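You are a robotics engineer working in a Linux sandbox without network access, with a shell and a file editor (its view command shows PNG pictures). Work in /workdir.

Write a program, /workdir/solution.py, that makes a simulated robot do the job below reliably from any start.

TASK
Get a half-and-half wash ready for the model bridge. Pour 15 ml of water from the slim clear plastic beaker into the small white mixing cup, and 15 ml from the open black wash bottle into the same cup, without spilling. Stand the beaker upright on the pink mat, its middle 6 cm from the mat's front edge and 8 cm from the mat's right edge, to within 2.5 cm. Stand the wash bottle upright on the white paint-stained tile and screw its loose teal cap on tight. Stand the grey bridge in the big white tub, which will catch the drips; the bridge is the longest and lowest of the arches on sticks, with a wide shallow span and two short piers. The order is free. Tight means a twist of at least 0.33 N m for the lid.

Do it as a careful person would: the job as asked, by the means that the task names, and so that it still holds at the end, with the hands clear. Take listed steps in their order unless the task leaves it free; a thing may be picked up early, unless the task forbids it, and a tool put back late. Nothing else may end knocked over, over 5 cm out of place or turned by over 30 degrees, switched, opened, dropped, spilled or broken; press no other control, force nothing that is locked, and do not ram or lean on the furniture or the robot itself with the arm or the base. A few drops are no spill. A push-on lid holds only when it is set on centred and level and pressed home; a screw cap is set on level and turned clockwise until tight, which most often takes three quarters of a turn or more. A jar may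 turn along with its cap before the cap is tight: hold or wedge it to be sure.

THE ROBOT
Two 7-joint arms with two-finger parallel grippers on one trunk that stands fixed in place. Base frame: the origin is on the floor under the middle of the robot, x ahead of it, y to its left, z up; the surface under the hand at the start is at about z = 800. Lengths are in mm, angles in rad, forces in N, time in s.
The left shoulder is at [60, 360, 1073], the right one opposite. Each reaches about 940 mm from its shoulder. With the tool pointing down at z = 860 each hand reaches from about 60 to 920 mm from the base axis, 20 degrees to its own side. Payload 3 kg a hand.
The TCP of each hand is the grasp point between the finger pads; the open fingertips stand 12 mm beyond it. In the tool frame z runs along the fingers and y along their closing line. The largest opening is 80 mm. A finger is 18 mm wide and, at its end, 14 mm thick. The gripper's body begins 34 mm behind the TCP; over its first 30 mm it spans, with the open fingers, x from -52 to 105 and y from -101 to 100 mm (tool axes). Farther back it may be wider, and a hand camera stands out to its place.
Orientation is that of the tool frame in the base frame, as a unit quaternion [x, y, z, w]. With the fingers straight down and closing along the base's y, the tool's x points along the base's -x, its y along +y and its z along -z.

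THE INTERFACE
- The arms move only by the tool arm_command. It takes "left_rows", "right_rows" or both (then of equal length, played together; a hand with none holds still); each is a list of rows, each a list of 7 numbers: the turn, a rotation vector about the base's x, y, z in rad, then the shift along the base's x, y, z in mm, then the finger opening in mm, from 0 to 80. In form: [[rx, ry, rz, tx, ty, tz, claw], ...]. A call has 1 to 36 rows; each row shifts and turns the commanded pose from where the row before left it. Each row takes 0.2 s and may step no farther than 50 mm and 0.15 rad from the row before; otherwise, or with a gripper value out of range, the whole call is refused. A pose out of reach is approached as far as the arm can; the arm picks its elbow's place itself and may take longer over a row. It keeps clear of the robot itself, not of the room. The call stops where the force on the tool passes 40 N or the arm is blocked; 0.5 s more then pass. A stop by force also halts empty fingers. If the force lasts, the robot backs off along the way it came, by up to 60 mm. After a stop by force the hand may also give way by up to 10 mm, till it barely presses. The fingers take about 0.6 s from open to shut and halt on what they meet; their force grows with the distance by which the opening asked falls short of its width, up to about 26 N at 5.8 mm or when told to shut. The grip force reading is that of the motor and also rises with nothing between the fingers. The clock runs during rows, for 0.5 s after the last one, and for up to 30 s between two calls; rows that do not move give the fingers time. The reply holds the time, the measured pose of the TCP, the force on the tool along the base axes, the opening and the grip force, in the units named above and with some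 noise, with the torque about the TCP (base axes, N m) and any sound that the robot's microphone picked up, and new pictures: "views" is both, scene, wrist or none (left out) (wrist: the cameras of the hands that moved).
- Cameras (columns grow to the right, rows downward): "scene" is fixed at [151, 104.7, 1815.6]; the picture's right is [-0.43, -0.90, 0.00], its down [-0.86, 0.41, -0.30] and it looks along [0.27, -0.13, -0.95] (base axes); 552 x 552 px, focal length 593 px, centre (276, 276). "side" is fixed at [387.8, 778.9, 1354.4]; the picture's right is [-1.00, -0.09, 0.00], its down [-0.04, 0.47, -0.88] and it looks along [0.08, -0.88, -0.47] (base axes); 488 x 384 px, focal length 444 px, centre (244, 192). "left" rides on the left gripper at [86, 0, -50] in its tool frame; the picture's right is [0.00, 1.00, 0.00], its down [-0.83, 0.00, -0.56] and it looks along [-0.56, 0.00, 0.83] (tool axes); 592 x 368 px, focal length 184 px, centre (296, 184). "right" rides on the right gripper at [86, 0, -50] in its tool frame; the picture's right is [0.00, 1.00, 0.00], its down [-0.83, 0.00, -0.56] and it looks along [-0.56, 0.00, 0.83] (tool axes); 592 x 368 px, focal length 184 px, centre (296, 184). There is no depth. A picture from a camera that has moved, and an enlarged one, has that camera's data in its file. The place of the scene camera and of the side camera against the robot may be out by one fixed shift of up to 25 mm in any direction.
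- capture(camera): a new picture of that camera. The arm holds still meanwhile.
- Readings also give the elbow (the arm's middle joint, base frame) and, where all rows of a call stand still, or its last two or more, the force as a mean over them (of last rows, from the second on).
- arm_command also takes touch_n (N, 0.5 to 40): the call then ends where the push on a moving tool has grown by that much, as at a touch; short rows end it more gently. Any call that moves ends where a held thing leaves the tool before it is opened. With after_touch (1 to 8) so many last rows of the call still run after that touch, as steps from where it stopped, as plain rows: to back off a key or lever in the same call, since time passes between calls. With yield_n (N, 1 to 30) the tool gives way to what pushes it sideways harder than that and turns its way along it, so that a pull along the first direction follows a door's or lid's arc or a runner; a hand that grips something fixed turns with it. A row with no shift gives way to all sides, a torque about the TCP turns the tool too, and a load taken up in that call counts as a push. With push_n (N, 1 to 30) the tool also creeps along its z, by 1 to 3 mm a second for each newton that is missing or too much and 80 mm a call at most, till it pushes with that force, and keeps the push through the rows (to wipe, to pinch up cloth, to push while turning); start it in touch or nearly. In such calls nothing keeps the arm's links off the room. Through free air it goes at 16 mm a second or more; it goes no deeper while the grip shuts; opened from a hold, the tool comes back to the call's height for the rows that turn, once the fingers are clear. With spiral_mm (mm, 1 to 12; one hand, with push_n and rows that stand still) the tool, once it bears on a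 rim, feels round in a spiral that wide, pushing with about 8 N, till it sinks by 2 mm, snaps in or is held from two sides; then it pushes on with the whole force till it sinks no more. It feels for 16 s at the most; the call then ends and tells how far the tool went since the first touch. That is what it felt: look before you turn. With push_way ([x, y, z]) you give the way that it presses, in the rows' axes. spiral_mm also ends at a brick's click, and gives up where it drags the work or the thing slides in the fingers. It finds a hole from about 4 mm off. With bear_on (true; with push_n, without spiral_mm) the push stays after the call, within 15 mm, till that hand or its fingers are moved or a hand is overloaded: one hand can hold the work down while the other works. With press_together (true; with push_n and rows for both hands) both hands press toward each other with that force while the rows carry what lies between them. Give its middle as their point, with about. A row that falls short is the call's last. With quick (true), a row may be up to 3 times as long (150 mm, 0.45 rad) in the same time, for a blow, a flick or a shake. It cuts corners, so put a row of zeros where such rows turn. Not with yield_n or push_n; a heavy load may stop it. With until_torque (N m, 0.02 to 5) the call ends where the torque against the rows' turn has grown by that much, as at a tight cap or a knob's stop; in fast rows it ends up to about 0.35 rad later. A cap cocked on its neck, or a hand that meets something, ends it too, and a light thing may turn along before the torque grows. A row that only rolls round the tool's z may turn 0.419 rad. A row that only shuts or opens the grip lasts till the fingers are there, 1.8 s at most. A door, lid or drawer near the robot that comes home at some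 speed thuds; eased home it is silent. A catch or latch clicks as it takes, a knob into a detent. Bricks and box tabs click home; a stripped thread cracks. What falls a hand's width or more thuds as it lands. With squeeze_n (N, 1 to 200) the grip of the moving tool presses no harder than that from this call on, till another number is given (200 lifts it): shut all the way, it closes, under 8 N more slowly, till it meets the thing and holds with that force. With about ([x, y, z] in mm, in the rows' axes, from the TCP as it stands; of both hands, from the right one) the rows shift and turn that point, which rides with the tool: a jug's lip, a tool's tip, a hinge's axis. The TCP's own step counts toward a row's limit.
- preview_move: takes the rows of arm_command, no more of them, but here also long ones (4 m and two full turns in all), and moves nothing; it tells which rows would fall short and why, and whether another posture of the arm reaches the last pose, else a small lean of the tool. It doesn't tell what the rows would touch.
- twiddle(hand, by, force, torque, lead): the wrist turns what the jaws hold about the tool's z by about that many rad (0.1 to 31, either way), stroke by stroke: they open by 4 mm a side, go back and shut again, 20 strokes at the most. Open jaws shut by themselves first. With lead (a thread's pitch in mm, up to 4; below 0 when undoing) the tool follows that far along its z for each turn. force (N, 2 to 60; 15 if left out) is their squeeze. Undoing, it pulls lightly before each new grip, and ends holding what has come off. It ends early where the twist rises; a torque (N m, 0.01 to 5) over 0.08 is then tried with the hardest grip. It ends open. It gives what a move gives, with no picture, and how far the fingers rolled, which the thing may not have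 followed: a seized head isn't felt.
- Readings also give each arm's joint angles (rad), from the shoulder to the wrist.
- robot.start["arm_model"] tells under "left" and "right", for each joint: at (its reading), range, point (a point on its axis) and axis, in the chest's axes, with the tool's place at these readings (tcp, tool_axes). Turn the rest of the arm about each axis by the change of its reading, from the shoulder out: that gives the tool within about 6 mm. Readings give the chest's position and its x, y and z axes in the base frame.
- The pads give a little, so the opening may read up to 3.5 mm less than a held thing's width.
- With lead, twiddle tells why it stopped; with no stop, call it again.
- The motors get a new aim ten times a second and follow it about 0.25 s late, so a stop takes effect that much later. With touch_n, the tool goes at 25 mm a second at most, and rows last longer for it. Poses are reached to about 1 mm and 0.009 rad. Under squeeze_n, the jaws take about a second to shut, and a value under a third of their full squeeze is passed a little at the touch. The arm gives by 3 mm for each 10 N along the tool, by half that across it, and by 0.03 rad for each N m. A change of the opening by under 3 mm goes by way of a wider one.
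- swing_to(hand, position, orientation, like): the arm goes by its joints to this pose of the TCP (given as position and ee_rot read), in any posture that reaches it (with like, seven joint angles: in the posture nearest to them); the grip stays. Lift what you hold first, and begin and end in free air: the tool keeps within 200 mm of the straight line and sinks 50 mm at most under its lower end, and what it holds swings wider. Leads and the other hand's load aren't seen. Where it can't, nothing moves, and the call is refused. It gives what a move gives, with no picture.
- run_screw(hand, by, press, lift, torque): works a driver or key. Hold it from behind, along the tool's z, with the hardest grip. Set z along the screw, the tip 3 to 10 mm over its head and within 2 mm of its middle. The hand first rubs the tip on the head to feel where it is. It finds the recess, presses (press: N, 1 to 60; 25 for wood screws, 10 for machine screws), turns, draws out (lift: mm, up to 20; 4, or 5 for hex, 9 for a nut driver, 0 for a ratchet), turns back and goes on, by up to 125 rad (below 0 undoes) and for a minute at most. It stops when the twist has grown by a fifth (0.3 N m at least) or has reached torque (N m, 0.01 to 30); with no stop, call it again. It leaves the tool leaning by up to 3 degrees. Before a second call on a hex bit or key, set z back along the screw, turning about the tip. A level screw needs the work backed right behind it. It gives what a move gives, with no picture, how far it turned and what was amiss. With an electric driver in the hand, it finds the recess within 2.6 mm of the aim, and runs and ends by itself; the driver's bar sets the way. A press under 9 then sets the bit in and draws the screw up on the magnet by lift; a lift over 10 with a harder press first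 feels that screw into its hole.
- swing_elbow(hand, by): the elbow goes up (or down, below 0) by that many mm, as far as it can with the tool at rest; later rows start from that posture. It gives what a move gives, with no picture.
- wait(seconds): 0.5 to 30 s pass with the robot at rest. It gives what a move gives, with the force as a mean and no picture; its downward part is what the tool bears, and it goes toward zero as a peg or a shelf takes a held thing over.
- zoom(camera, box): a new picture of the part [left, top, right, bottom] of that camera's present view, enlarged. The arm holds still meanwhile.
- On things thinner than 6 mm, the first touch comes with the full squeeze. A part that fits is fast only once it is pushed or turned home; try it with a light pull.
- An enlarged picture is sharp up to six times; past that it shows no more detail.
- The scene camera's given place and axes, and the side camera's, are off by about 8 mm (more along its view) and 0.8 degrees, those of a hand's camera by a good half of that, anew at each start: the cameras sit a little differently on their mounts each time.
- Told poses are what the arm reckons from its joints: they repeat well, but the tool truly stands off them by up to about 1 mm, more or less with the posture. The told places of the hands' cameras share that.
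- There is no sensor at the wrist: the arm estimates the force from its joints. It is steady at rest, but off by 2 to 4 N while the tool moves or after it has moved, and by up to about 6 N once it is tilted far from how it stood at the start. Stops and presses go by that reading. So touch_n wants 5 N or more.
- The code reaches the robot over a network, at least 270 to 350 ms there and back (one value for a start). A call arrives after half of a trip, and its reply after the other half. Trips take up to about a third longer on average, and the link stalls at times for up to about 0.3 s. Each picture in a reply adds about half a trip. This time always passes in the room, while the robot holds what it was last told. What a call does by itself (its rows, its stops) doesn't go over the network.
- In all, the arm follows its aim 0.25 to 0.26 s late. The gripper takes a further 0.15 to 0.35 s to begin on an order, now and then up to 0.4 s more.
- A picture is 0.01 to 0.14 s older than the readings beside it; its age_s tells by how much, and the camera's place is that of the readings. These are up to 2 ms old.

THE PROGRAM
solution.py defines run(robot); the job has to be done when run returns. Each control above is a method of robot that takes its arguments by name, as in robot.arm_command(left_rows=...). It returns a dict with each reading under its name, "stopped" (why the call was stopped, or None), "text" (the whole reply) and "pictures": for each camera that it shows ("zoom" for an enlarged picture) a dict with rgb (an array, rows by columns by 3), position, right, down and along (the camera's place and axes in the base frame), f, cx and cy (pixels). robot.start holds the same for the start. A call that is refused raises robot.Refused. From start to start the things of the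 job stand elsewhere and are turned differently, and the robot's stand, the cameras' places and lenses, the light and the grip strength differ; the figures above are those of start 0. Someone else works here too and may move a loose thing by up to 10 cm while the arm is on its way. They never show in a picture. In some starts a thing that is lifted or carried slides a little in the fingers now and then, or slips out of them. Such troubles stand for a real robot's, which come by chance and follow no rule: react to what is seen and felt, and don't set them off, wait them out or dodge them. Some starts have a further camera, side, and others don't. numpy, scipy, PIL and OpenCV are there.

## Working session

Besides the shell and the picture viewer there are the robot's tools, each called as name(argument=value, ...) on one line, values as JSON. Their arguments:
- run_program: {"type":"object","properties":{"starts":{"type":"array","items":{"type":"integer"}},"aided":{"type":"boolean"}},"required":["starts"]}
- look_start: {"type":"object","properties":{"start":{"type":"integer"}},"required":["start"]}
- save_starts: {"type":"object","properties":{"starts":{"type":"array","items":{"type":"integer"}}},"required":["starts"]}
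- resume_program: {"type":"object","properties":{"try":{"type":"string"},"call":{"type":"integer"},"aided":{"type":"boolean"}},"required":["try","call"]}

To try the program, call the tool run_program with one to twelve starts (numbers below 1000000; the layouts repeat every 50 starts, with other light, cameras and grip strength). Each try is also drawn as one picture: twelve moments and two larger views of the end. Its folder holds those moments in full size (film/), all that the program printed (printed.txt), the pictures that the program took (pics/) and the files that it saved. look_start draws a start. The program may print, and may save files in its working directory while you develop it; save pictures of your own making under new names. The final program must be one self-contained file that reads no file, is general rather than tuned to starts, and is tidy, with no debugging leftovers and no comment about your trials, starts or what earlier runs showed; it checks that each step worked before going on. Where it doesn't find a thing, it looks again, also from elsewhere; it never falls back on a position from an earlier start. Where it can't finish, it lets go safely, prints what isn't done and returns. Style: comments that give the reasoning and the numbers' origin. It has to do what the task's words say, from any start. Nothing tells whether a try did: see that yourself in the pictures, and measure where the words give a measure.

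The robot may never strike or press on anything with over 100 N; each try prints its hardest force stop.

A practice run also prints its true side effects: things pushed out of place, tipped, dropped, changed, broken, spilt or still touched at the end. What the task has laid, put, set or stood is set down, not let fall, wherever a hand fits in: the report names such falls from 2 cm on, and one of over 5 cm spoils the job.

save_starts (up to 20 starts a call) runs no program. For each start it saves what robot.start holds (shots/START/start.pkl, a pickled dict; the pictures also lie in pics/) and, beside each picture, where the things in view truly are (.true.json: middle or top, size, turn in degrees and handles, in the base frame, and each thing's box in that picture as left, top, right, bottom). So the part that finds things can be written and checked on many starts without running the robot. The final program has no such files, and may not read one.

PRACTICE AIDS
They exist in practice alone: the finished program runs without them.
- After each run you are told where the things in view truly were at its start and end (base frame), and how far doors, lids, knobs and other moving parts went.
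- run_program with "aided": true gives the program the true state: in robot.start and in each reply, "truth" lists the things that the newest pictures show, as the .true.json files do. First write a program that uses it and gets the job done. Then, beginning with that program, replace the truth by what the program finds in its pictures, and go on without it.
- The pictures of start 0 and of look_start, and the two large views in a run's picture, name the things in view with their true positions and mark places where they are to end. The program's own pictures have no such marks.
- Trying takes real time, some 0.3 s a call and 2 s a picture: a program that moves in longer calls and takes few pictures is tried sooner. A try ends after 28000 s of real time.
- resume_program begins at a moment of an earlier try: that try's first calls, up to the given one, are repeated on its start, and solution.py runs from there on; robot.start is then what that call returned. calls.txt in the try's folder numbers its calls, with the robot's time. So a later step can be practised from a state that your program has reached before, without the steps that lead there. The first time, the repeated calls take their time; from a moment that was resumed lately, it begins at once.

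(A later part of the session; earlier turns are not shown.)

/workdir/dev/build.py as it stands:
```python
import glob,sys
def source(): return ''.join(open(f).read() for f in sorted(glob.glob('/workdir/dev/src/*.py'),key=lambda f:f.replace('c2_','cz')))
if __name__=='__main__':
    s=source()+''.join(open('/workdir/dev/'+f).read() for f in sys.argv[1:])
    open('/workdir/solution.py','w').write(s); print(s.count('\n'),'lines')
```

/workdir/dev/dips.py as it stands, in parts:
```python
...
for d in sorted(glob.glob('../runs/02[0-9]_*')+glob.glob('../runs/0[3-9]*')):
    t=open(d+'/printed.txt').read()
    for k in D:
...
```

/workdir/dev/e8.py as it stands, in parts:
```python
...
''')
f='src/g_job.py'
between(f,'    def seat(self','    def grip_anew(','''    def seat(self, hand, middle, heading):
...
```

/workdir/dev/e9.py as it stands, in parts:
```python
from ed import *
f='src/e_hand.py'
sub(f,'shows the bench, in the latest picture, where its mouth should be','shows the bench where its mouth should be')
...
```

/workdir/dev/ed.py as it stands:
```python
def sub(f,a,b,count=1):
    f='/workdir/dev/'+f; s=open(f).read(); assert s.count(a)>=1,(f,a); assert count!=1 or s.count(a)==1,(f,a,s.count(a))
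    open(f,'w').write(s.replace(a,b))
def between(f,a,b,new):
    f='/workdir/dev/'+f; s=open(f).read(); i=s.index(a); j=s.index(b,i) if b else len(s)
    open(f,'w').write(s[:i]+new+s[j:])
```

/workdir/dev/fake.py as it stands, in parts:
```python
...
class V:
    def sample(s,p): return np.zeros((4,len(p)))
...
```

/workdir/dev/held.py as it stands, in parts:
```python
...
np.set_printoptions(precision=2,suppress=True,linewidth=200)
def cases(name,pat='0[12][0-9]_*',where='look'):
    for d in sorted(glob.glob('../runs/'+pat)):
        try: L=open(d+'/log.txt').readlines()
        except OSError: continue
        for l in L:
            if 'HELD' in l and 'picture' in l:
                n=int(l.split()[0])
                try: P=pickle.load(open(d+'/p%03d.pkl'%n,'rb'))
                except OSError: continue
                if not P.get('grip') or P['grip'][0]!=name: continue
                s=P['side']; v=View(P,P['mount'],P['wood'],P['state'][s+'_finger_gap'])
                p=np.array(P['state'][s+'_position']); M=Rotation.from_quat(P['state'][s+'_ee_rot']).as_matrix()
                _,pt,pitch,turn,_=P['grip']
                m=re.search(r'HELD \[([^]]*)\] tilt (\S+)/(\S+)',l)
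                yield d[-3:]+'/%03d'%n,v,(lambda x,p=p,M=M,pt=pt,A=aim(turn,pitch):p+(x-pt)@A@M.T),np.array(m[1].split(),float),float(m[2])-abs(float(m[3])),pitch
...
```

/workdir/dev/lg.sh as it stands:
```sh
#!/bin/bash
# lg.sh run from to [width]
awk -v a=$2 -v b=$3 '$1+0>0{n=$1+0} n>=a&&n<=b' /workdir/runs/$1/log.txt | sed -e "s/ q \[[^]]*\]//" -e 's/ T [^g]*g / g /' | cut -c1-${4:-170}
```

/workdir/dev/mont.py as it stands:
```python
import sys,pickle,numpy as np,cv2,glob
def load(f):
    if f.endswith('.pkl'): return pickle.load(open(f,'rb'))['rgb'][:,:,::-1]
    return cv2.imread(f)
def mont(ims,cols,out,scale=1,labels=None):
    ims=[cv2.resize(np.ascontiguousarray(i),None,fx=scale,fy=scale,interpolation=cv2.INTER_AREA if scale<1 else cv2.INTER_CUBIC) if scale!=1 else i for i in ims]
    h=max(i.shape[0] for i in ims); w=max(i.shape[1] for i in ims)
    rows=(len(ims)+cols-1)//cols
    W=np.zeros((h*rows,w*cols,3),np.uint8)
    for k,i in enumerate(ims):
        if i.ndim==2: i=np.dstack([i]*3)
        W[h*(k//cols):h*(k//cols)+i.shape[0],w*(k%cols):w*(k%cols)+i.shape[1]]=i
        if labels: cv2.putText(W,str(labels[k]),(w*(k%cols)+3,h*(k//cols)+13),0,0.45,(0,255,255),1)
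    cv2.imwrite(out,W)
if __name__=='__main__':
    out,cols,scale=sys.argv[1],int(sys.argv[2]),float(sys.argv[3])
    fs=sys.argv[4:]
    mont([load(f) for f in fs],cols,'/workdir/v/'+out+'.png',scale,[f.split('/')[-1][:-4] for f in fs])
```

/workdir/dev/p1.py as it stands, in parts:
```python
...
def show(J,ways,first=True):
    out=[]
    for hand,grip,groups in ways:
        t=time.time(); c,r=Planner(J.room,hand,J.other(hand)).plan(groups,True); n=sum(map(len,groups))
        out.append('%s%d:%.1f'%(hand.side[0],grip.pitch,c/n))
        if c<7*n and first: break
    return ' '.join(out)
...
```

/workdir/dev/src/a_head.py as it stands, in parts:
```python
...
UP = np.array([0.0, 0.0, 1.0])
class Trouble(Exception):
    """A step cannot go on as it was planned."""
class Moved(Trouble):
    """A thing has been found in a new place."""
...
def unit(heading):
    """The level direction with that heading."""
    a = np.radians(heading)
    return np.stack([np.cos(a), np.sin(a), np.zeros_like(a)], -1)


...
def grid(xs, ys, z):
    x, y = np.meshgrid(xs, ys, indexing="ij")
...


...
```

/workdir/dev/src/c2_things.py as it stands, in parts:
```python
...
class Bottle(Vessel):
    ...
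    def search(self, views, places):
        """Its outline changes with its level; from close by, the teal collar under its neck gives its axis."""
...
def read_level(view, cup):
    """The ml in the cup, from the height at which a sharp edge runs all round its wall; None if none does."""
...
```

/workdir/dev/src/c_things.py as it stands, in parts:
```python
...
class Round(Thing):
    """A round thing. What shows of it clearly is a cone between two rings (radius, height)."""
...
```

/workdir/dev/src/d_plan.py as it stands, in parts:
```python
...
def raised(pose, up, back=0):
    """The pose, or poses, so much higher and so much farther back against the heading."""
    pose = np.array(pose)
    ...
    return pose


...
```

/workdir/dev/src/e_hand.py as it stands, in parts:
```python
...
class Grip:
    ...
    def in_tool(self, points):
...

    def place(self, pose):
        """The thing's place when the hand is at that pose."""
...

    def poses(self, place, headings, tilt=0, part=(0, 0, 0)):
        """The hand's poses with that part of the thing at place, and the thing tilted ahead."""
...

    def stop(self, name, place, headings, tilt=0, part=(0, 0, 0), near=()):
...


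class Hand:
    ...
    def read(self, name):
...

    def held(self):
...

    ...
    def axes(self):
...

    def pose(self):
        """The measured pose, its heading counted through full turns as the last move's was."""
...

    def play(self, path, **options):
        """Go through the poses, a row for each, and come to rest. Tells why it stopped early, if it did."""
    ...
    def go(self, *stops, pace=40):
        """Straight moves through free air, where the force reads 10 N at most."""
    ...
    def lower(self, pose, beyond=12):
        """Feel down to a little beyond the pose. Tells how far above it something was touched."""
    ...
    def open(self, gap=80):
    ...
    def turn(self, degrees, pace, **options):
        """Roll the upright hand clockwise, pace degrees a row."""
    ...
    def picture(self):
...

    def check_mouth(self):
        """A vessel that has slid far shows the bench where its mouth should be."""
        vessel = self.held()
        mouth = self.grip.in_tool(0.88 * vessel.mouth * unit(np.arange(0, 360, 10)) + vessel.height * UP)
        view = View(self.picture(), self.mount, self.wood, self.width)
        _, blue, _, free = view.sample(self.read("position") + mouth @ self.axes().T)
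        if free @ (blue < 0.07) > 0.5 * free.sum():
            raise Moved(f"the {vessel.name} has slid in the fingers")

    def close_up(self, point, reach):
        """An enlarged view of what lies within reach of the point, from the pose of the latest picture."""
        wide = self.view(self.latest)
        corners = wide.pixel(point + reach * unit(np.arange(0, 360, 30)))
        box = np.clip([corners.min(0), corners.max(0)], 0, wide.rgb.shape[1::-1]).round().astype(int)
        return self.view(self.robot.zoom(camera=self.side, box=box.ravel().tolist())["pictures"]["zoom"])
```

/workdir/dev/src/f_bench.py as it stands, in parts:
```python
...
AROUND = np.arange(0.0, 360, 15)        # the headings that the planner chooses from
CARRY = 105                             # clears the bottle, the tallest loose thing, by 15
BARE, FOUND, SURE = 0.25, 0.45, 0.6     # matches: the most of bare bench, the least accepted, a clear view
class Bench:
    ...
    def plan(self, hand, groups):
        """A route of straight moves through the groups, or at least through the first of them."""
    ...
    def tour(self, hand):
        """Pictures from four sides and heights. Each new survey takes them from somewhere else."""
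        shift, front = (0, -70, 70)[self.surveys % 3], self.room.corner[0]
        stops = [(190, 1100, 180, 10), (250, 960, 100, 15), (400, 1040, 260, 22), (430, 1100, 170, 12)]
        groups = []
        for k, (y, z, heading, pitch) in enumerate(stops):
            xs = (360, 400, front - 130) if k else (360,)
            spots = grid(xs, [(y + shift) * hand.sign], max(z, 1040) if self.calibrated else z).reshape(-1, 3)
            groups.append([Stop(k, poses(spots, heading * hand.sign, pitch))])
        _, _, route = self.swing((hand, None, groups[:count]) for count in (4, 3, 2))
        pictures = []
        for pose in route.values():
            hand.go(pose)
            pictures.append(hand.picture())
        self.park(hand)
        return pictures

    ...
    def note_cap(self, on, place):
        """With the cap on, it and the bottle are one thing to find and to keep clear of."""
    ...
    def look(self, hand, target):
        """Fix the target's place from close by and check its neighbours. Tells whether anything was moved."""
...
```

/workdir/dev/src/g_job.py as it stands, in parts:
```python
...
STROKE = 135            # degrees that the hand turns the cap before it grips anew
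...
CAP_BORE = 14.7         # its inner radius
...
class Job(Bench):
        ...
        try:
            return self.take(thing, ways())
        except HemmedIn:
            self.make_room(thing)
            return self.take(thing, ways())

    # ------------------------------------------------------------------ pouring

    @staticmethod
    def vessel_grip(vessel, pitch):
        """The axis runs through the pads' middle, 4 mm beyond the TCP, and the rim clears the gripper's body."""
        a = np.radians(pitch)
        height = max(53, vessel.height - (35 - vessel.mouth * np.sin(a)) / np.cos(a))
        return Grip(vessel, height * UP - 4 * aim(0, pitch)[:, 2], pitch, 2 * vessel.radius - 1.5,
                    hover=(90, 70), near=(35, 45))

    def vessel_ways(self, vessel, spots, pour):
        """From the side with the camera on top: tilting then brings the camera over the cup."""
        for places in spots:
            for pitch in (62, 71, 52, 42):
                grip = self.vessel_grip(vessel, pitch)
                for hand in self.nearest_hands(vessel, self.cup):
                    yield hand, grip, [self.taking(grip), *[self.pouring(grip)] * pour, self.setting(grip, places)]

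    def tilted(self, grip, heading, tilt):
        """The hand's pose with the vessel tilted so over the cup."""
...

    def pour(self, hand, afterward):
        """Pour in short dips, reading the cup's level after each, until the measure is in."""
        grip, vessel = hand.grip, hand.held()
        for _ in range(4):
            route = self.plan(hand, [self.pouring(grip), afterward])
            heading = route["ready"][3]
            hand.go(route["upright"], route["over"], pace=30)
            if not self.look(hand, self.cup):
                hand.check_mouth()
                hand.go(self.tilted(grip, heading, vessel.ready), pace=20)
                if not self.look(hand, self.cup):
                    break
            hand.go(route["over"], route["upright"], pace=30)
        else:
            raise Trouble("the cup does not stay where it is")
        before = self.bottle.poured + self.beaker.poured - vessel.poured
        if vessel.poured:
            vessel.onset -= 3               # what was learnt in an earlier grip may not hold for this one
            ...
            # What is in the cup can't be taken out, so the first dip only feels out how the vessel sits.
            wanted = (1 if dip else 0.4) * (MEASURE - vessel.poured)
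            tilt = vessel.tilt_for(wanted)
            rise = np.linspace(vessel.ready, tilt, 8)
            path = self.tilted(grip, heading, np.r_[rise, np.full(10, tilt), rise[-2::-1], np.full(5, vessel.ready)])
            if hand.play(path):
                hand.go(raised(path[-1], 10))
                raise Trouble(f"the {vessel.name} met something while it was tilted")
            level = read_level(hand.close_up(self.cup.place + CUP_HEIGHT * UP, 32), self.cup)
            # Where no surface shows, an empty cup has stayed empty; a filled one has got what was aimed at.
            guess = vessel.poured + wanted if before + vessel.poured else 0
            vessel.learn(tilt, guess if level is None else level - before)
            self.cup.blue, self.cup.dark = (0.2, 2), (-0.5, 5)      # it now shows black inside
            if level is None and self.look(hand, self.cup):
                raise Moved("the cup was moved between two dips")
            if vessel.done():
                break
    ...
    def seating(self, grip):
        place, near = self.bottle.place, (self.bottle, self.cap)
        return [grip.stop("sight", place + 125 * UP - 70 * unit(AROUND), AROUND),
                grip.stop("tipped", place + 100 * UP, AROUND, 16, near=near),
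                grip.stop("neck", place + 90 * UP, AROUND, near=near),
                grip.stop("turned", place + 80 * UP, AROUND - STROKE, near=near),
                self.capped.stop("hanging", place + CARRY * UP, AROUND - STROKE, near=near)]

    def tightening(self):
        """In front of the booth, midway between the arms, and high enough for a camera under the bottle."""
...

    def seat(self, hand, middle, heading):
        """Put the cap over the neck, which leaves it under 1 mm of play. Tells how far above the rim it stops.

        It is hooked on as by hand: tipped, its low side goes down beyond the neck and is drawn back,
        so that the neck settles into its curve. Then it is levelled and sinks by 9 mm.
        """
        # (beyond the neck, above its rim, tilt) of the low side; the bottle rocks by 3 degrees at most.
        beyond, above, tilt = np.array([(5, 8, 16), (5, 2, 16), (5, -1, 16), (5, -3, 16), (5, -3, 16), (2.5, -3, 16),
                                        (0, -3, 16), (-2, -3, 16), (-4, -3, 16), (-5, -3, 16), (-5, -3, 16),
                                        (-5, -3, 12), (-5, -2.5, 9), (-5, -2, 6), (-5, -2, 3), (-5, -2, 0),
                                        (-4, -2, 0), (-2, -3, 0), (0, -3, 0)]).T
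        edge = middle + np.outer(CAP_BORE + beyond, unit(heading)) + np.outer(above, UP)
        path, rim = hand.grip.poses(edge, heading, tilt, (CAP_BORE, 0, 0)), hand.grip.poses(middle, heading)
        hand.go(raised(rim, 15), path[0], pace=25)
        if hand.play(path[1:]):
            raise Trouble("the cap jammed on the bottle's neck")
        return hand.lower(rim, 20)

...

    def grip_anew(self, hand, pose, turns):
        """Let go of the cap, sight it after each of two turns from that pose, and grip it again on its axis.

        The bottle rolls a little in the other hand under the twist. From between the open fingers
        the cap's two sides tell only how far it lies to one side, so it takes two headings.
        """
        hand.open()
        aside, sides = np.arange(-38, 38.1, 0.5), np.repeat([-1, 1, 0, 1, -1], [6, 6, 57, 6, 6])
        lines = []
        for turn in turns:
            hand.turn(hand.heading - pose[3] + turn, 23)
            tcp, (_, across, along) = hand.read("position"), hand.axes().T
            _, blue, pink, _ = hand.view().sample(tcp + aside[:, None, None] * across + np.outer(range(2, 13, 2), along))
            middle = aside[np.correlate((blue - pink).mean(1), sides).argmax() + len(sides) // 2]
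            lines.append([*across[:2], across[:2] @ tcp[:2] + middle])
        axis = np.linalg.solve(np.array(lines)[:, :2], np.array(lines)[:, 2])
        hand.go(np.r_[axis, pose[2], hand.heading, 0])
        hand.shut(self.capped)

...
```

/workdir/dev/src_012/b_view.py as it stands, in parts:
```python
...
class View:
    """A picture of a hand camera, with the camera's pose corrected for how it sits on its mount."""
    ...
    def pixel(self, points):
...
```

View /workdir/v/p.png

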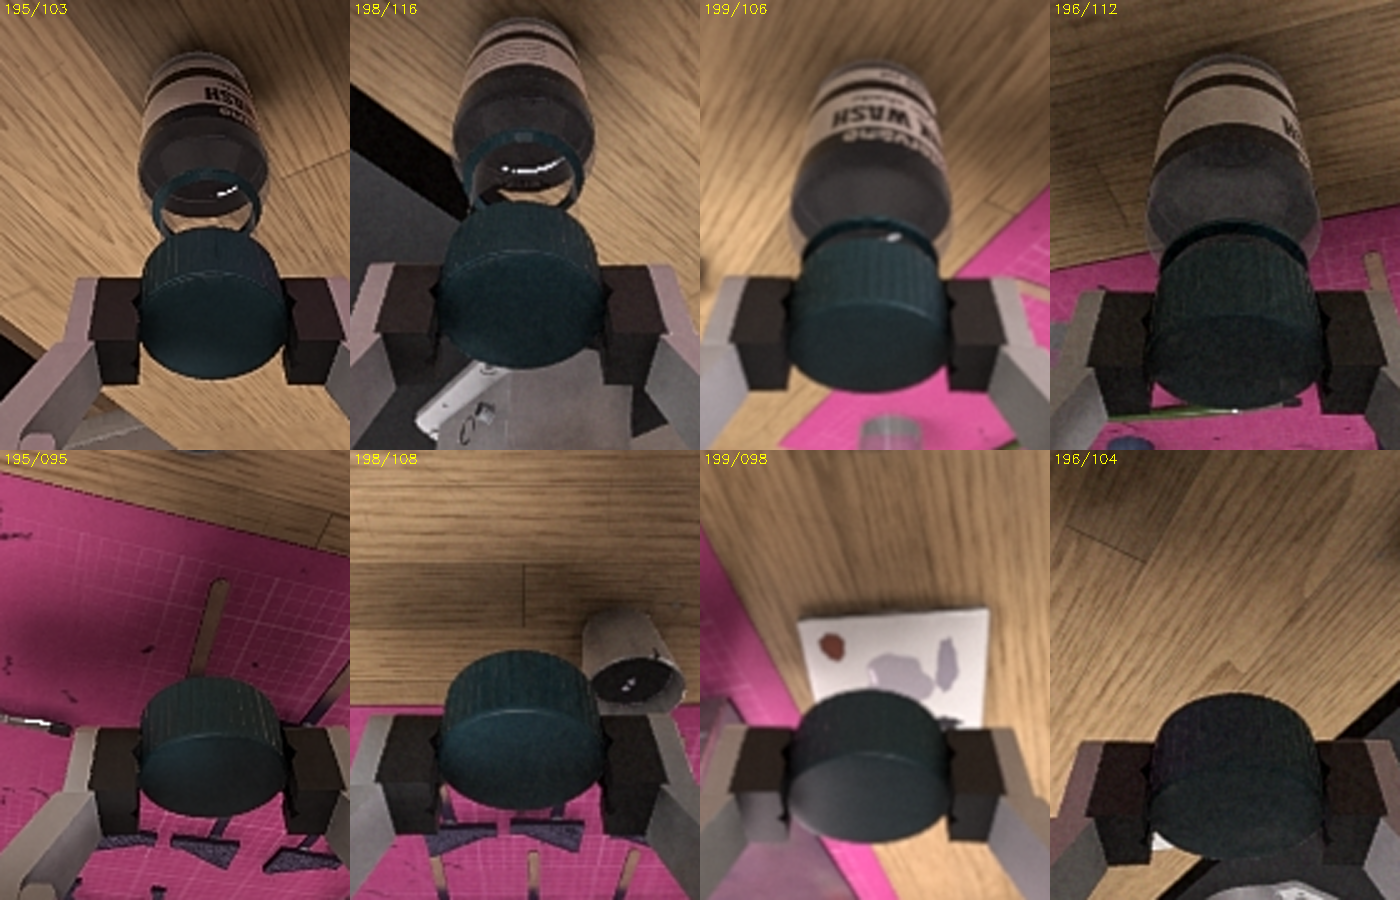

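```bash
cd /workdir/dev; cat > held5.py <<'E'
from held import *
cap=Round("cap", 17, 16, (17, 0), (17, 16), blue=(0.75, 1.4), dark=(-0.1, 1), step=0.6, shade=0.8)
E=[]
for tag,v,W,true,dt,pitch in cases('cap','0[12][0-9]_*'):
    def score(dx,dz):
        a=np.r_[-40:41:10]; n=np.vstack([unit(a),unit(a+180)]); z=np.repeat([0,16],len(a))[:,None]*UP
        d=np.stack([dx,0*dx,dz],-1)[:,None]
        i=v.sample(W(16.2*n+z+d)); o=v.sample(W(17.8*n+z+d))
        return ((i[1]-i[2])-(o[1]-o[2])).mean(1), (np.abs(i[0]-o[0])).mean(1)
    dz=np.arange(-10,4,.25); s,s2=score(0*dz,dz)
    X,Z=np.mgrid[-4:4.1:.25,-10:4:.25].reshape(2,-1); t,t2=score(X,Z); k=(t+t2).argmax()
    E.append([true[0],true[2],dz[s.argmax()],dz[s2.argmax()],dz[(s+s2).argmax()],X[k],Z[k]])
    if abs(true[2])>1.2 or abs(E[-1][4]-true[2])>1.5: print(tag,np.array(E[-1]))
E=np.array(E); e=E[:,2:]-E[:,[1,1,1,0,1]]; print(len(E),e.mean(0),e.std(0),np.abs(e-e.mean(0)).max(0),E[:,0].std())
E
python3 held5.py; cat lv.py | head -40; cat zz.py | head -30; for s in 192 195 196; do grep close_up ../runs/025_start$s/log.txt | cut -d' ' -f1 | tr '\n' ' '; ls ../runs/025_start$s/z_* 2>/dev/null; done
```

```text
111/113 [ 0.1  -1.6   1.   -0.5   0.   -3.75 -3.75]
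111/128 [-2.   -1.3  -2.   -0.75 -1.5   2.25  0.25]
122/135 [ 0.7   0.7  -4.   -0.75 -1.    4.    0.5 ]
135/130 [ 0.4   1.4   1.5   0.75  1.   -3.   -1.  ]
135/146 [-0.1   1.3  -2.    0.25 -2.    3.25  1.5 ]
154/108 [-0.3  -0.6  -3.75 -1.   -3.5   3.75  0.5 ]
155/193 [-0.4  -0.4  -4.5   0.5  -4.75  4.    1.  ]
156/109 [ 1.9   0.1  -5.5  -2.25 -5.5   4.   -0.5 ]
158/114 [ 0.9   1.3  -2.5   0.   -2.5   4.    1.75]
159/110 [-1.    1.3  -2.    0.5  -1.75  4.    2.  ]
162/094 [-2.2   0.9   3.75  2.75  3.25 -4.   -0.25]
162/113 [ 2.1   1.7  -4.5   0.75  0.75  4.    0.5 ]
164/090 [ 0.6   0.3   3.    2.25  2.5  -4.   -1.5 ]
164/182 [ 0.2  -0.1  -2.25  0.25 -2.25  3.5   1.25]
165/105 [-0.4   1.7  -1.75  1.   -1.75  4.    2.5 ]
169/090 [-1.1   0.2   2.5   1.5   1.75 -4.   -2.25]
177/091 [ 0.7  -1.6  -0.75 -1.75 -1.25 -2.5  -3.5 ]
178/092 [-0.1   0.1   3.    2.    2.25 -4.   -1.75]
188/094 [ 1.6  -1.9  -2.   -2.5  -2.5  -2.25 -4.5 ]
192/089 [ 1.   -5.5  -6.5  -5.75 -6.   -2.5  -7.5 ]
177/127 [-0.3  -2.3  -1.   -2.   -1.75 -3.25 -4.5 ]
193/102 [-2.2  -0.3   1.5   1.    1.25 -3.75 -2.75]
195/095 [-0.3  -4.   -3.75 -5.   -5.25 -3.75 -7.25]
198/108 [ 2.3  -4.7  -6.75 -6.   -6.25 -3.   -8.25]
199/098 [-1.4   0.2  -1.25  2.    2.25 -4.   -2.  ]
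58 [-0.38 -0.05 -0.25 -1.82 -1.76] [2.24 1.   1.68 2.93 1.45] [5.82 2.3  5.35 6.82 3.31] 1.0545693566299588
import pickle,glob,sys
from build import source
exec(source())
for d in sorted(glob.glob('../runs/%s'%sys.argv[1])):
  print(d[-3:],end=': ')
  for f in sorted(glob.glob(d+'/p*.pkl')):
    P=pickle.load(open(f,'rb'))
    if 'close_up' in P['where'] and 'pour' in ' '.join(P['where']):
        v=View(P,P['mount'],P['wood'],P['state'][P['side']+'_finger_gap'])
        class C: place=P['known']['cup'][0]
        r=read_level(v,C); print(r and round(r,1),end=' ')
  print()
import pickle,sys,glob,cv2
from build import source
exec(source())
from mont import mont
ims=[];tags=[]
for f in sorted(glob.glob('../runs/%s/z_beaker*.pkl'%sys.argv[1])):
    Z=pickle.load(open(f,'rb')); v=View(Z,np.zeros(6)); p=Z['place']; d=p-v.origin; h=np.degrees(np.arctan2(d[1],d[0])); S=8
    u,z=np.meshgrid(np.arange(-36,36,1/4),np.arange(85,-18,-1/S)); uv=v.pixel(p+u[...,None]*unit(h-90)+z[...,None]*UP).astype(np.float32)
    ims.append(cv2.remap(Z['rgb'],uv,None,cv2.INTER_CUBIC)[:,:,::-1].copy()); tags.append(f.split('start')[1][:3]+' el%.0f d%.0f'%(np.degrees(np.arcsin(-d[2]/norm(d))),norm(d)))
mont(ims,6,'../v/p.png',1,tags)
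43 46 70 73 ../runs/025_start192/z_beaker0.pkl
../runs/025_start192/z_beaker1.pkl
42 45 48 72 75 ../runs/025_start195/z_beaker0.pkl
../runs/025_start195/z_beaker1.pkl
42 45 48 51 54 78 81 84 
```

```bash
cd /workdir/dev; cat > e10.py <<'E'
from ed import *
f='src/e_hand.py'
between(f,'    def check_mouth(self):','    def close_up(','''    def sample_load(self, points):
        """What the latest picture shows at these points of the held thing, if that still sits as it was gripped."""
        view = View(self.latest, self.mount, self.wood, self.width)
        return view.sample(self.read("position") + self.grip.in_tool(points) @ self.axes().T)

''')
f='src/g_job.py'
sub(f,'''                hand.check_mouth()
                hand.go(self.tilted(''','''                self.check_mouth(hand)
                hand.go(self.tilted(''')
sub(f,'''            hand.check_mouth()
''','''            self.check_mouth(hand)
''')
sub(f,'''            level = read_level(''','''            hand.picture()
            level = read_level(''')
sub(f,'''    def pour(self, hand, afterward):''','''    @staticmethod
    def check_mouth(hand):
        """A vessel that has slid far in the fingers shows the bench where its mouth should be."""
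        vessel = hand.held()
        _, blue, _, free = hand.sample_load(0.88 * vessel.mouth * unit(AROUND) + vessel.height * UP)
        if free @ (blue < 0.07) > 0.5 * free.sum():
            raise Moved(f"the {vessel.name} has slid in the fingers")

    def pour(self, hand, afterward):''')
sub(f,'''                self.capped.stop("hanging", place + CARRY * UP, AROUND - STROKE, near=near)]
''','''                self.capped.stop("hanging", place + CARRY * UP, AROUND - STROKE, near=near),
                self.capped.stop("back", place + CARRY * UP - 60 * unit(AROUND - STROKE), AROUND - STROKE, near=near)]
''')
between(f,'    def seat(self','    def grip_anew(','''    def cap_sag(self, hand):
        """How far the cap has slid down in the fingers, from where its near lower and far upper edges show."""
        sags, ways = np.arange(-4, 12, 0.25), unit(np.r_[-40:41:10, 140:221:10])
        heights = (np.repeat([0, self.cap.height], len(ways) // 2) - sags[:, None])[..., None] * UP
        inside, outside = [hand.sample_load(heights + (self.cap.radius + d) * ways)[0] for d in (-0.8, 0.8)]
        return sags[np.abs(inside - outside).mean(1).argmax()]

    def seat(self, hand, heading):
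        """Put the cap over the neck, which leaves it under 1 mm of play.

        It is hooked on as by hand: tipped, its low side goes down beyond the neck and is drawn back,
        so that the neck settles into its curve. Then it is levelled and sinks by 9 mm.
        """
        sag = self.cap_sag(hand)
        if sag > 2.6:                       # the hook works from 1 to 4.5 mm deep
            raise Moved("the cap has slid in the fingers")
        # A cap that sits ahead in the fingers looks just like one that sits low, so the sag counts in part.
        middle = self.bottle.place + (self.bottle.height + 0.6 * sag) * UP
        # (beyond the neck, above its rim, tilt) of the low side; the bottle rocks by 3 degrees at most.
        beyond, above, tilt = np.array([(5, 8, 16), (5, 2, 16), (5, -1, 16), (5, -3, 16), (5, -3, 16), (2.5, -3, 16),
                                        (0, -3, 16), (-2, -3, 16), (-4, -3, 16), (-5, -3, 16), (-5, -3, 16),
                                        (-5, -3, 12), (-5, -2.5, 9), (-5, -2, 6), (-5, -2, 3), (-5, -2, 0),
                                        (-4, -2, 0), (-2, -3, 0), (0, -3, 0)]).T
        edge = middle + np.outer(CAP_BORE + beyond, unit(heading)) + np.outer(above, UP)
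        path, rim = hand.grip.poses(edge, heading, tilt, (CAP_BORE, 0, 0)), hand.grip.poses(middle, heading)
        hand.go(raised(rim, 15), path[0], pace=25)
        if not hand.play(path[1:]):
            hand.lower(rim, 20)

    def start_thread(self, hand):
        """Set the cap on and give it one stroke, after which the bottle hangs by it."""
        grip = hand.grip
        for _ in range(4):
            route = self.plan(hand, [self.seating(grip), self.tightening()])
            hand.go(route["sight"])
            if not self.look(hand, self.bottle):
                break
        else:
            raise Trouble("the bottle does not stay where it is")
        self.seat(hand, route["neck"][3])
        place, hand.grip = self.bottle.place, self.capped
        self.note_cap(True, place)
        hand.turn(STROKE, 17, push_n=8)             # the push also keeps the bottle from turning along
        slide = (self.capped.place(hand.pose()) - place)[2]
        hand.go(raised(hand.pose(), 20), pace=8)
        hand.go(route["hanging"], route["back"], pace=20)
        if self.bottle.search([hand.view()], place + grid(*[np.arange(-16, 17, 4)] * 2, 0).reshape(-1, 3))[2] > FOUND:
            self.note_cap(False, place)
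            hand.grip = grip
            raise Moved("the cap did not take the thread")
        if abs(slide) > 4:
            raise Moved("the cap has slid in the fingers")

''')
E
python3 e10.py; cat > pz.py <<'E'
import pickle,sys,glob,cv2
from mont import mont
ims=[]
for tag in sys.argv[2:]:
    s,n=tag.split('/'); d=sorted(glob.glob('../runs/*%s/p%s.pkl'%(s,n)))[-1]; P=pickle.load(open(d,'rb')); i=P['rgb'][:,:,::-1]
    k=380/i.shape[1]; ims.append(cv2.resize(i,None,fx=k,fy=k,interpolation=cv2.INTER_AREA))
mont(ims,int(sys.argv[1]),'../v/p.png',1,sys.argv[2:])
E
python3 pz.py 4 192/046 192/070 192/073 195/075 196/045 196/048 196/051 196/054
```

```text
(no output)
```

View /workdir/v/p.png

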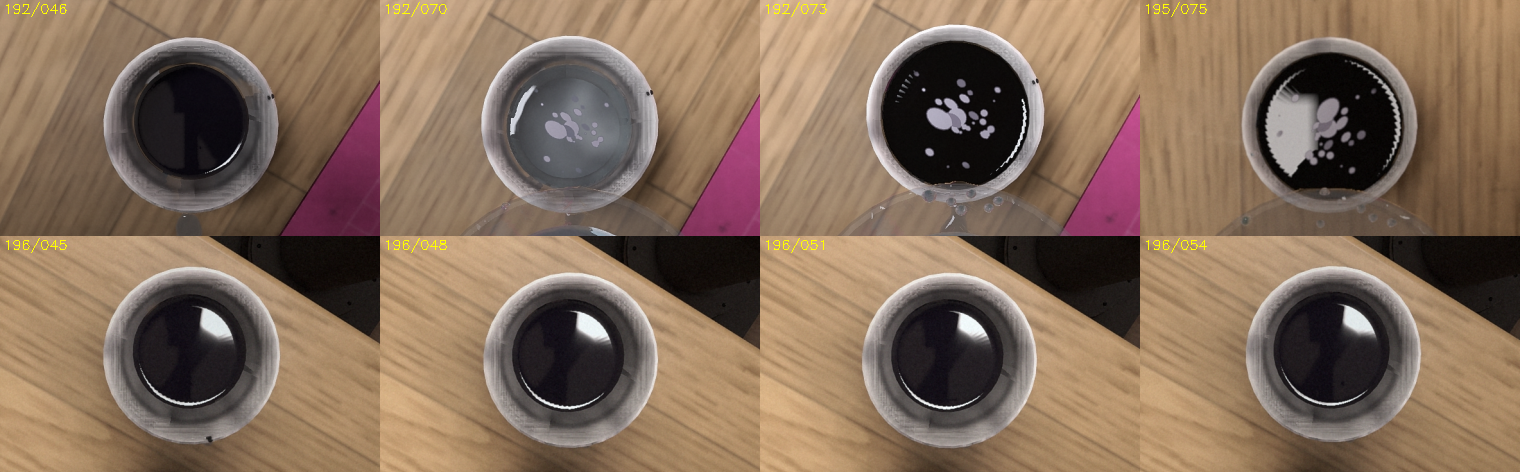

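```bash
cd /workdir/dev; bash lg.sh 025_start196 33 54 150 | grep -v "search\|plan"; python3 - <<'E'
import pickle
P=pickle.load(open('/workdir/runs/025_start192/p073.pkl','rb'))
print(P['truth']['mixing cup']); print(P['truth']['water beaker'])
E
bash lg.sh 025_start192 62 73 150 | grep HELD; bash lg.sh 025_start195 62 75 150 | grep HELD;  python3 zz.py '025*19[2357]'
```

```text
33 fetch/take/go r 74.8 [453.1, 96.3, 959.8] F [-0.5, 0.8, -2.8] g 42.4 28.2  BOTTLE[455  94 949]-118.0/0
34 pour_wash/pour/go r 79.9 [330.8, -130.1, 960.0] F [0.6, 1.8, 0.4] g 42.3 27.7  BOTTLE[ 328 -131  950]134.0/1
35 pour_wash/pour/go r 82.6 [325.0, -133.6, 955.7] F [-0.5, 1.0, -0.1] g 42.3 27.1  BOTTLE[ 329 -132  946]131.0/40
36 pour/look/picture r  HELD [-0.6  0.6 -0.3] tilt 40/40
37 pour/check_mouth/picture r  HELD [-1.  -0.3 -0.6] tilt 40/40
38 pour_wash/pour/go r 85.9 [324.2, -133.0, 870.6] F [0.5, 1.0, 0.4] g 42.3 27.5  BOTTLE[ 328 -131  861]131.0/40
39 pour/look/picture r  HELD [-0.7  0.2 -0.2] tilt 40/40
40 pour/check_mouth/picture r  HELD [-0.7  0.2 -0.2] tilt 40/40
41 pour_wash/pour r 94.1 [322.8, -133.6, 870.8] F [0.2, 0.7, -0.6] g 42.3 27.4 
42 pour_wash/pour/close_up r  HELD [-1.  -0.2 -0.8] tilt 40/40
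43 pour/check_mouth/picture r  HELD [-1.  -0.2 -0.8] tilt 40/40
44 pour_wash/pour r 102.2 [324.1, -133.0, 870.1] F [-0.2, 0.3, 0.5] g 42.1 26.8  BOTTLE[ 327 -131  860]132.0/36
45 pour_wash/pour/close_up r  HELD [ 0.2 -0.3 -0.1] tilt 36/40
46 pour/check_mouth/picture r  HELD [ 0.2 -0.3 -0.1] tilt 36/40
47 pour_wash/pour r 110.4 [323.8, -133.6, 870.8] F [-0.2, 1.4, -0.3] g 42.1 27.4  BOTTLE[ 327 -131  860]132.0/37
48 pour_wash/pour/close_up r  HELD [ 0.3 -0.6 -1. ] tilt 37/40
49 pour/check_mouth/picture r  HELD [ 0.3 -0.6 -1. ] tilt 37/40
50 pour_wash/pour r 118.6 [323.1, -133.6, 870.3] F [-1.7, 1.7, -1.4] g 42.1 27.7  BOTTLE[ 327 -131  859]132.0/36
51 pour_wash/pour/close_up r  HELD [ 0.1 -0.3 -1.8] tilt 36/40
52 pour/check_mouth/picture r  HELD [ 0.1 -0.3 -1.8] tilt 36/40
53 pour_wash/pour r 126.8 [324.2, -133.2, 870.6] F [-1.3, 1.6, -1.1] g 42.1 26.6  BOTTLE[ 328 -131  860]132.0/37
54 pour_wash/pour/close_up r  HELD [-0.  -0.1 -1.1] tilt 37/40
{'name': 'mixing cup', 'centre': [496.0, -146.0, 821.0], 'size': [48.0, 47.0, 42.0], 'yaw': -7.0, 'tilt': 0, 'foot_top_z': [800.0, 842.0]}
{'name': 'water beaker', 'centre': [524.0, -196.0, 857.0], 'size': [56.0, 55.0, 72.0], 'yaw': 17.0, 'tilt': 30, 'foot_top_z': [809.0, 905.0]}
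64 pour/look/picture r  HELD [-0.3 -0.6  0.7] tilt 30/30
65 pour/check_mouth/picture r  HELD [-0.3 -0.6  0.7] tilt 30/30
67 pour/look/picture r  HELD [-0.7  0.1  0.4] tilt 31/30
68 pour/check_mouth/picture r  HELD [-0.7  0.1  0.4] tilt 31/30
70 pour_water/pour/close_up r  HELD [-1.1 -0.1  0.4] tilt 30/30
71 pour/check_mouth/picture r  HELD [-1.1 -0.1  0.4] tilt 30/30
73 pour_water/pour/close_up r  HELD [ 0.1 -0.5  0.1] tilt 30/30
66 pour/look/picture r  HELD [-0.3 -0.4  0.2] tilt 30/30
67 pour/check_mouth/picture r  HELD [-0.3 -0.4  0.2] tilt 30/30
69 pour/look/picture r  HELD [-0.  -0.2 -0.8] tilt 30/30
70 pour/check_mouth/picture r  HELD [-0.  -0.2 -0.8] tilt 30/30
72 pour_water/pour/close_up r  HELD [-0.  -0.4  0.3] tilt 30/30
73 pour/check_mouth/picture r  HELD [-0.  -0.4  0.3] tilt 30/30
75 pour_water/pour/close_up r  HELD [ 0.8 -0.1  2.5] tilt 27/30
```

View /workdir/v/p.png

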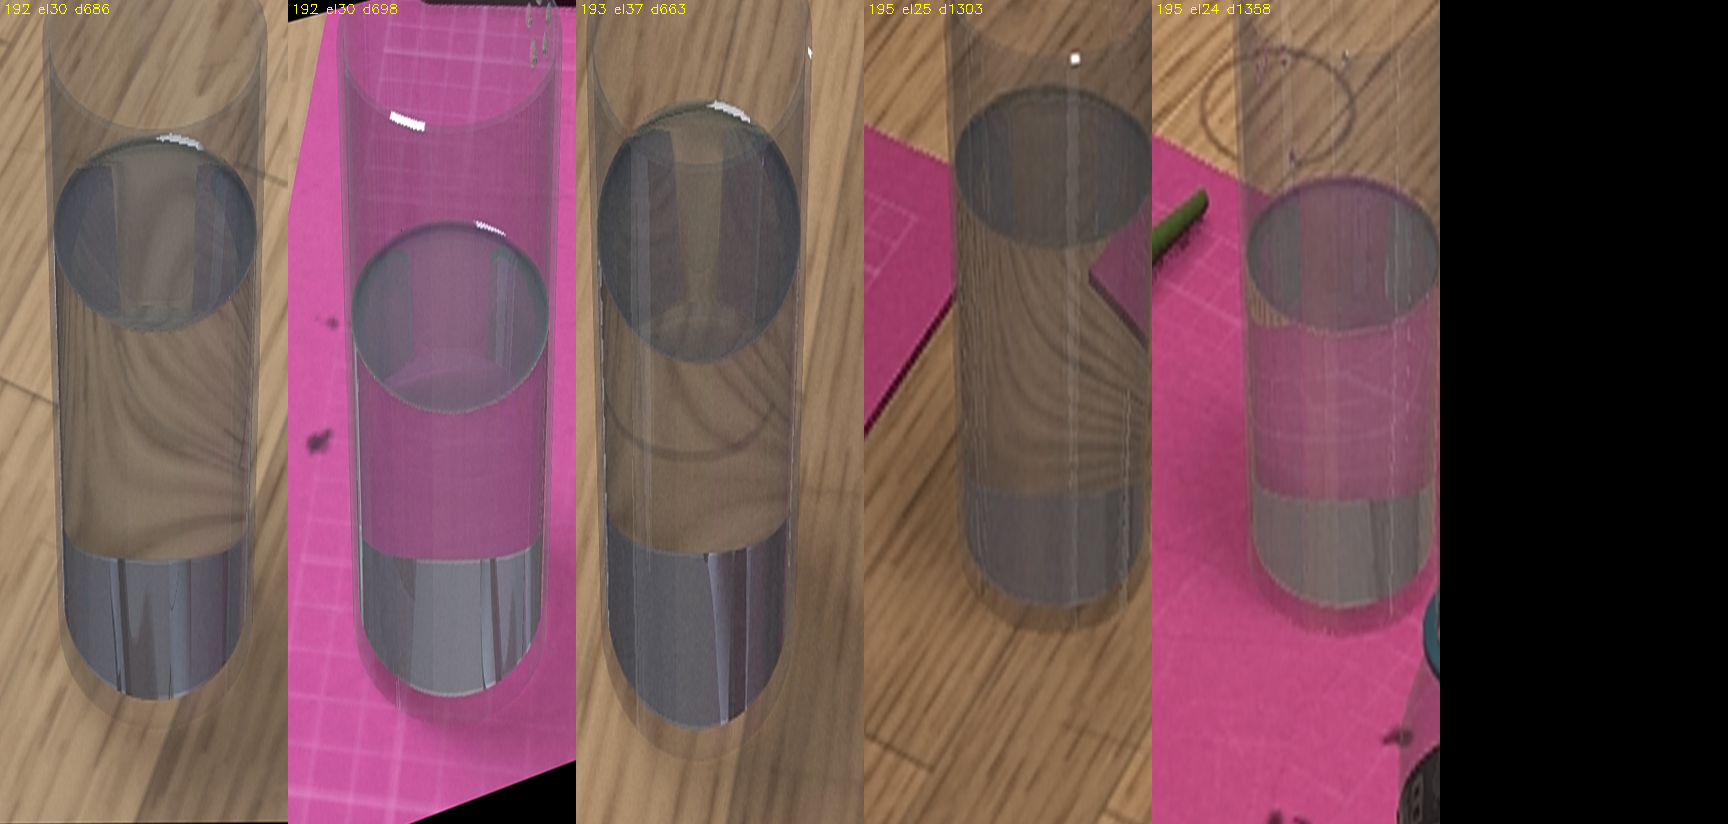

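```bash
cd /workdir/dev; cat > zl.py <<'E'
import pickle,sys,glob,cv2,re,os
from build import source
exec(source())
from mont import mont
from scipy.optimize import minimize
ims=[];tags=[]
def fit(f,z0):
    Z=pickle.load(open(f,'rb')); v=View(Z,np.zeros(6)); p=Z['place']; d=p-v.origin; h=np.degrees(np.arctan2(d[1],d[0])); side=unit(h-90)
    def edge(u,z,r,ang,w=0.5):
        n=unit(h+ang); c=p+np.asarray(u)[...,None,None]*side+np.asarray(z)[...,None,None]*UP; r=np.asarray(r)[...,None,None]
        a=v.sample(c+(r-w)*n)[:3]; b=v.sample(c+(r+w)*n)[:3]
        return np.minimum(np.abs(a-b).sum(0),.3).mean(-1)
    def best(zs,rs,ang):
        U,Zz,R=[x.ravel() for x in np.meshgrid(np.arange(-22,22,1.),zs,rs)]; k=edge(U,Zz,R,ang,1.2).argmax(); x=np.array([U[k],Zz[k],R[k]])
        for s in (.3,.1):
            g=x+s*np.mgrid[-4:5,-4:5,-2:3].reshape(3,-1).T*[1,1,len(rs)>1]; x=g[edge(*g.T,ang).argmax()]
        return x
    top=best(np.arange(z0-22,z0+25,1.),[24.5,25],np.arange(0,360,6))
    bot=best(np.arange(top[1]-z0-5,top[1]-z0+10,1.),[22.8],np.arange(110,251,5))
    im=Z['rgb'][:,:,::-1].copy()
    for x in (top,bot):
        for q in v.pixel(p+x[0]*side+x[1]*UP+x[2]*unit(np.arange(0,360,15))): cv2.circle(im,tuple(np.int32(q)),2,(0,255,0),-1)
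    ims.append(cv2.resize(im,(200,200))); tags.append(f.split('start')[1][:3])
    return top[1]-bot[1],top[2]
for d in sorted(glob.glob('../runs/'+sys.argv[1])):
    if not os.path.exists(d+'/z_beaker1.pkl') or not os.path.exists(d+'/z_beaker0.pkl'): continue
    a,b=fit(d+'/z_beaker0.pkl',50),fit(d+'/z_beaker1.pkl',41); t=open(d+'/printed.txt').read()
    print(d[-12:],'%.1f %.1f r %.1f %.1f -> %.1f ml'%(a[0],b[0],a[1],b[1],(a[0]-b[0])*np.pi*((a[1]+b[1])/2)**2/1000),re.findall(r'bo (\S+)',t)[-1:],re.findall(r'be (\S+)',t))
mont(ims,8,'../v/p.png',1,tags)
E
python3 zl.py '0[12]*'
```

```text
020_start156 44.3 35.6 r 24.9 24.7 -> 16.8 ml [] []
020_start164 45.5 37.8 r 24.9 24.6 -> 14.8 ml [] []
020_start165 44.3 35.9 r 24.9 24.2 -> 15.9 ml [] []
021_start170 44.9 34.7 r 25.3 25.1 -> 20.3 ml ['75.9:14.8'] ['51.4:6.7', '55.1:12.5', '55.5:13.4', '56.5:15.2']
021_start171 44.4 32.9 r 24.7 24.4 -> 21.8 ml ['75.4:14.5'] ['51.4:4.3', '56.8:13.3', '56.2:13.0', '58.5:17.1']
021_start173 45.2 35.3 r 25.1 24.8 -> 19.4 ml ['75.4:15.4'] ['51.4:6.3', '55.4:11.6', '56.5:14.6']
021_start174 52.0 35.2 r 24.9 24.8 -> 32.6 ml ['75.1:14.4'] ['51.4:4.9', '56.4:13.4', '55.8:14.1']
021_start175 44.6 34.9 r 24.8 24.4 -> 18.4 ml ['75.9:15.0'] ['51.4:4.5', '56.7:14.0', '55.4:14.0', '57.1:15.0']
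021_start176 45.0 35.0 r 25.1 24.5 -> 19.3 ml ['75.1:14.4'] ['51.4:5.5', '55.9:11.9', '56.6:14.4']
021_start178 47.9 45.6 r 25.0 23.7 -> 4.3 ml ['74.9:14.3'] ['51.4:5.2', '56.2:12.7', '56.1:15.2']
021_start179 45.4 35.4 r 25.3 24.6 -> 19.6 ml ['75.6:14.6'] ['51.4:4.0', '57.0:15.0']
024_start180 44.4 34.8 r 24.6 24.3 -> 18.0 ml ['76.2:16.1'] ['51.4:4.5', '56.6:14.2']
024_start182 44.8 35.8 r 25.0 24.9 -> 17.6 ml ['77.3:15.6'] ['51.4:8.0', '54.3:11.4', '55.9:14.4']
024_start184 52.7 33.2 r 24.8 24.4 -> 37.1 ml ['78.5:14.4'] ['51.4:4.4', '56.7:13.1', '56.2:14.6']
024_start187 44.7 35.8 r 24.7 24.3 -> 16.8 ml ['74.8:14.2'] ['51.4:5.1', '56.2:15.6']
024_start188 45.0 34.8 r 25.0 24.6 -> 19.7 ml ['74.7:14.1'] ['51.4:0.8', '59.6:13.2', '58.8:13.4', '60.3:15.1']
024_start189 46.9 35.3 r 24.7 24.8 -> 22.3 ml ['75.4:15.0'] ['51.4:5.6', '55.9:14.0', '54.7:14.0', '56.4:16.3']
024_start190 43.3 35.3 r 25.1 24.9 -> 15.7 ml ['75.4:14.3'] ['51.4:5.2', '56.2:13.2', '55.7:14.7']
024_start192 45.2 36.2 r 25.1 24.4 -> 17.3 ml ['74.7:15.9'] ['51.4:5.4', '56.0:15.3']
025_start192 45.5 35.0 r 25.0 24.4 -> 20.1 ml ['77.1:14.5'] ['51.4:4.5', '56.9:17.2']
025_start194 54.7 30.6 r 24.3 24.2 -> 44.5 ml ['75.0:14.2'] ['51.4:4.2', '57.1:14.2']
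025_start195 44.8 34.4 r 24.9 24.3 -> 19.8 ml ['75.4:14.8'] ['51.4:4.0', '57.3:17.3']
025_start198 53.0 40.9 r 24.5 24.0 -> 22.4 ml ['75.6:14.8'] ['51.4:5.3', '56.3:14.2']
```

```bash
cd /workdir/dev; cat t_water.py; for d in ../runs/020*; do cat $d/printed.txt | cut -c1-400; done; ls ../runs/020_start156 | grep -v "^p[0-9]"; grep -il "spil" ../runs/*/*.txt; grep -l -i "spill\|empty" *.py; head -c 600 ../runs/020_start156/calls.txt
```

```text
def _run(robot):
    job=Job(robot); attempt(job,job.pour_water)
dip beaker 51.39 5.9
dip beaker 54.84 12.83
dip beaker 54.75 18.13
dip beaker 51.39 7.0
dip beaker 54.23 13.24
dip beaker 53.96 14.06
dip beaker 54.3 15.32
dip beaker 51.39 7.18
dip beaker 54.13 13.03
dip beaker 54.04 13.65
dip beaker 54.82 14.9
calls.txt
film
film.png
log.txt
pics
printed.txt
solution.py
state024.pkl
state053.pkl
z_beaker0.pkl
z_beaker1.pkl
sol_016.py
1 2.6 s arm_command
2 2.9 s capture
3 5.8 s arm_command
4 6.1 s capture
5 7.9 s swing_to
6 9.3 s arm_command
7 9.7 s capture
8 13.3 s arm_command
9 13.7 s capture
10 19.3 s arm_command
11 19.7 s capture
12 23.5 s arm_command
13 23.8 s capture
14 26.3 s swing_to
15 27.5 s swing_to
16 29.0 s arm_command
17 29.3 s capture
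18 32.9 s arm_command
19 33.2 s capture
20 38.9 s arm_command
21 39.2 s capture
22 43.2 s arm_command
23 43.5 s capture
24 46.6 s swing_to
25 54.7 s zoom
26 60.0 s swing_to
27 61.5 s arm_command
28 61.8 s capture
29 63.6 s arm_command
30 64.0 s capture
31 66.3 s arm_command
32 6
```

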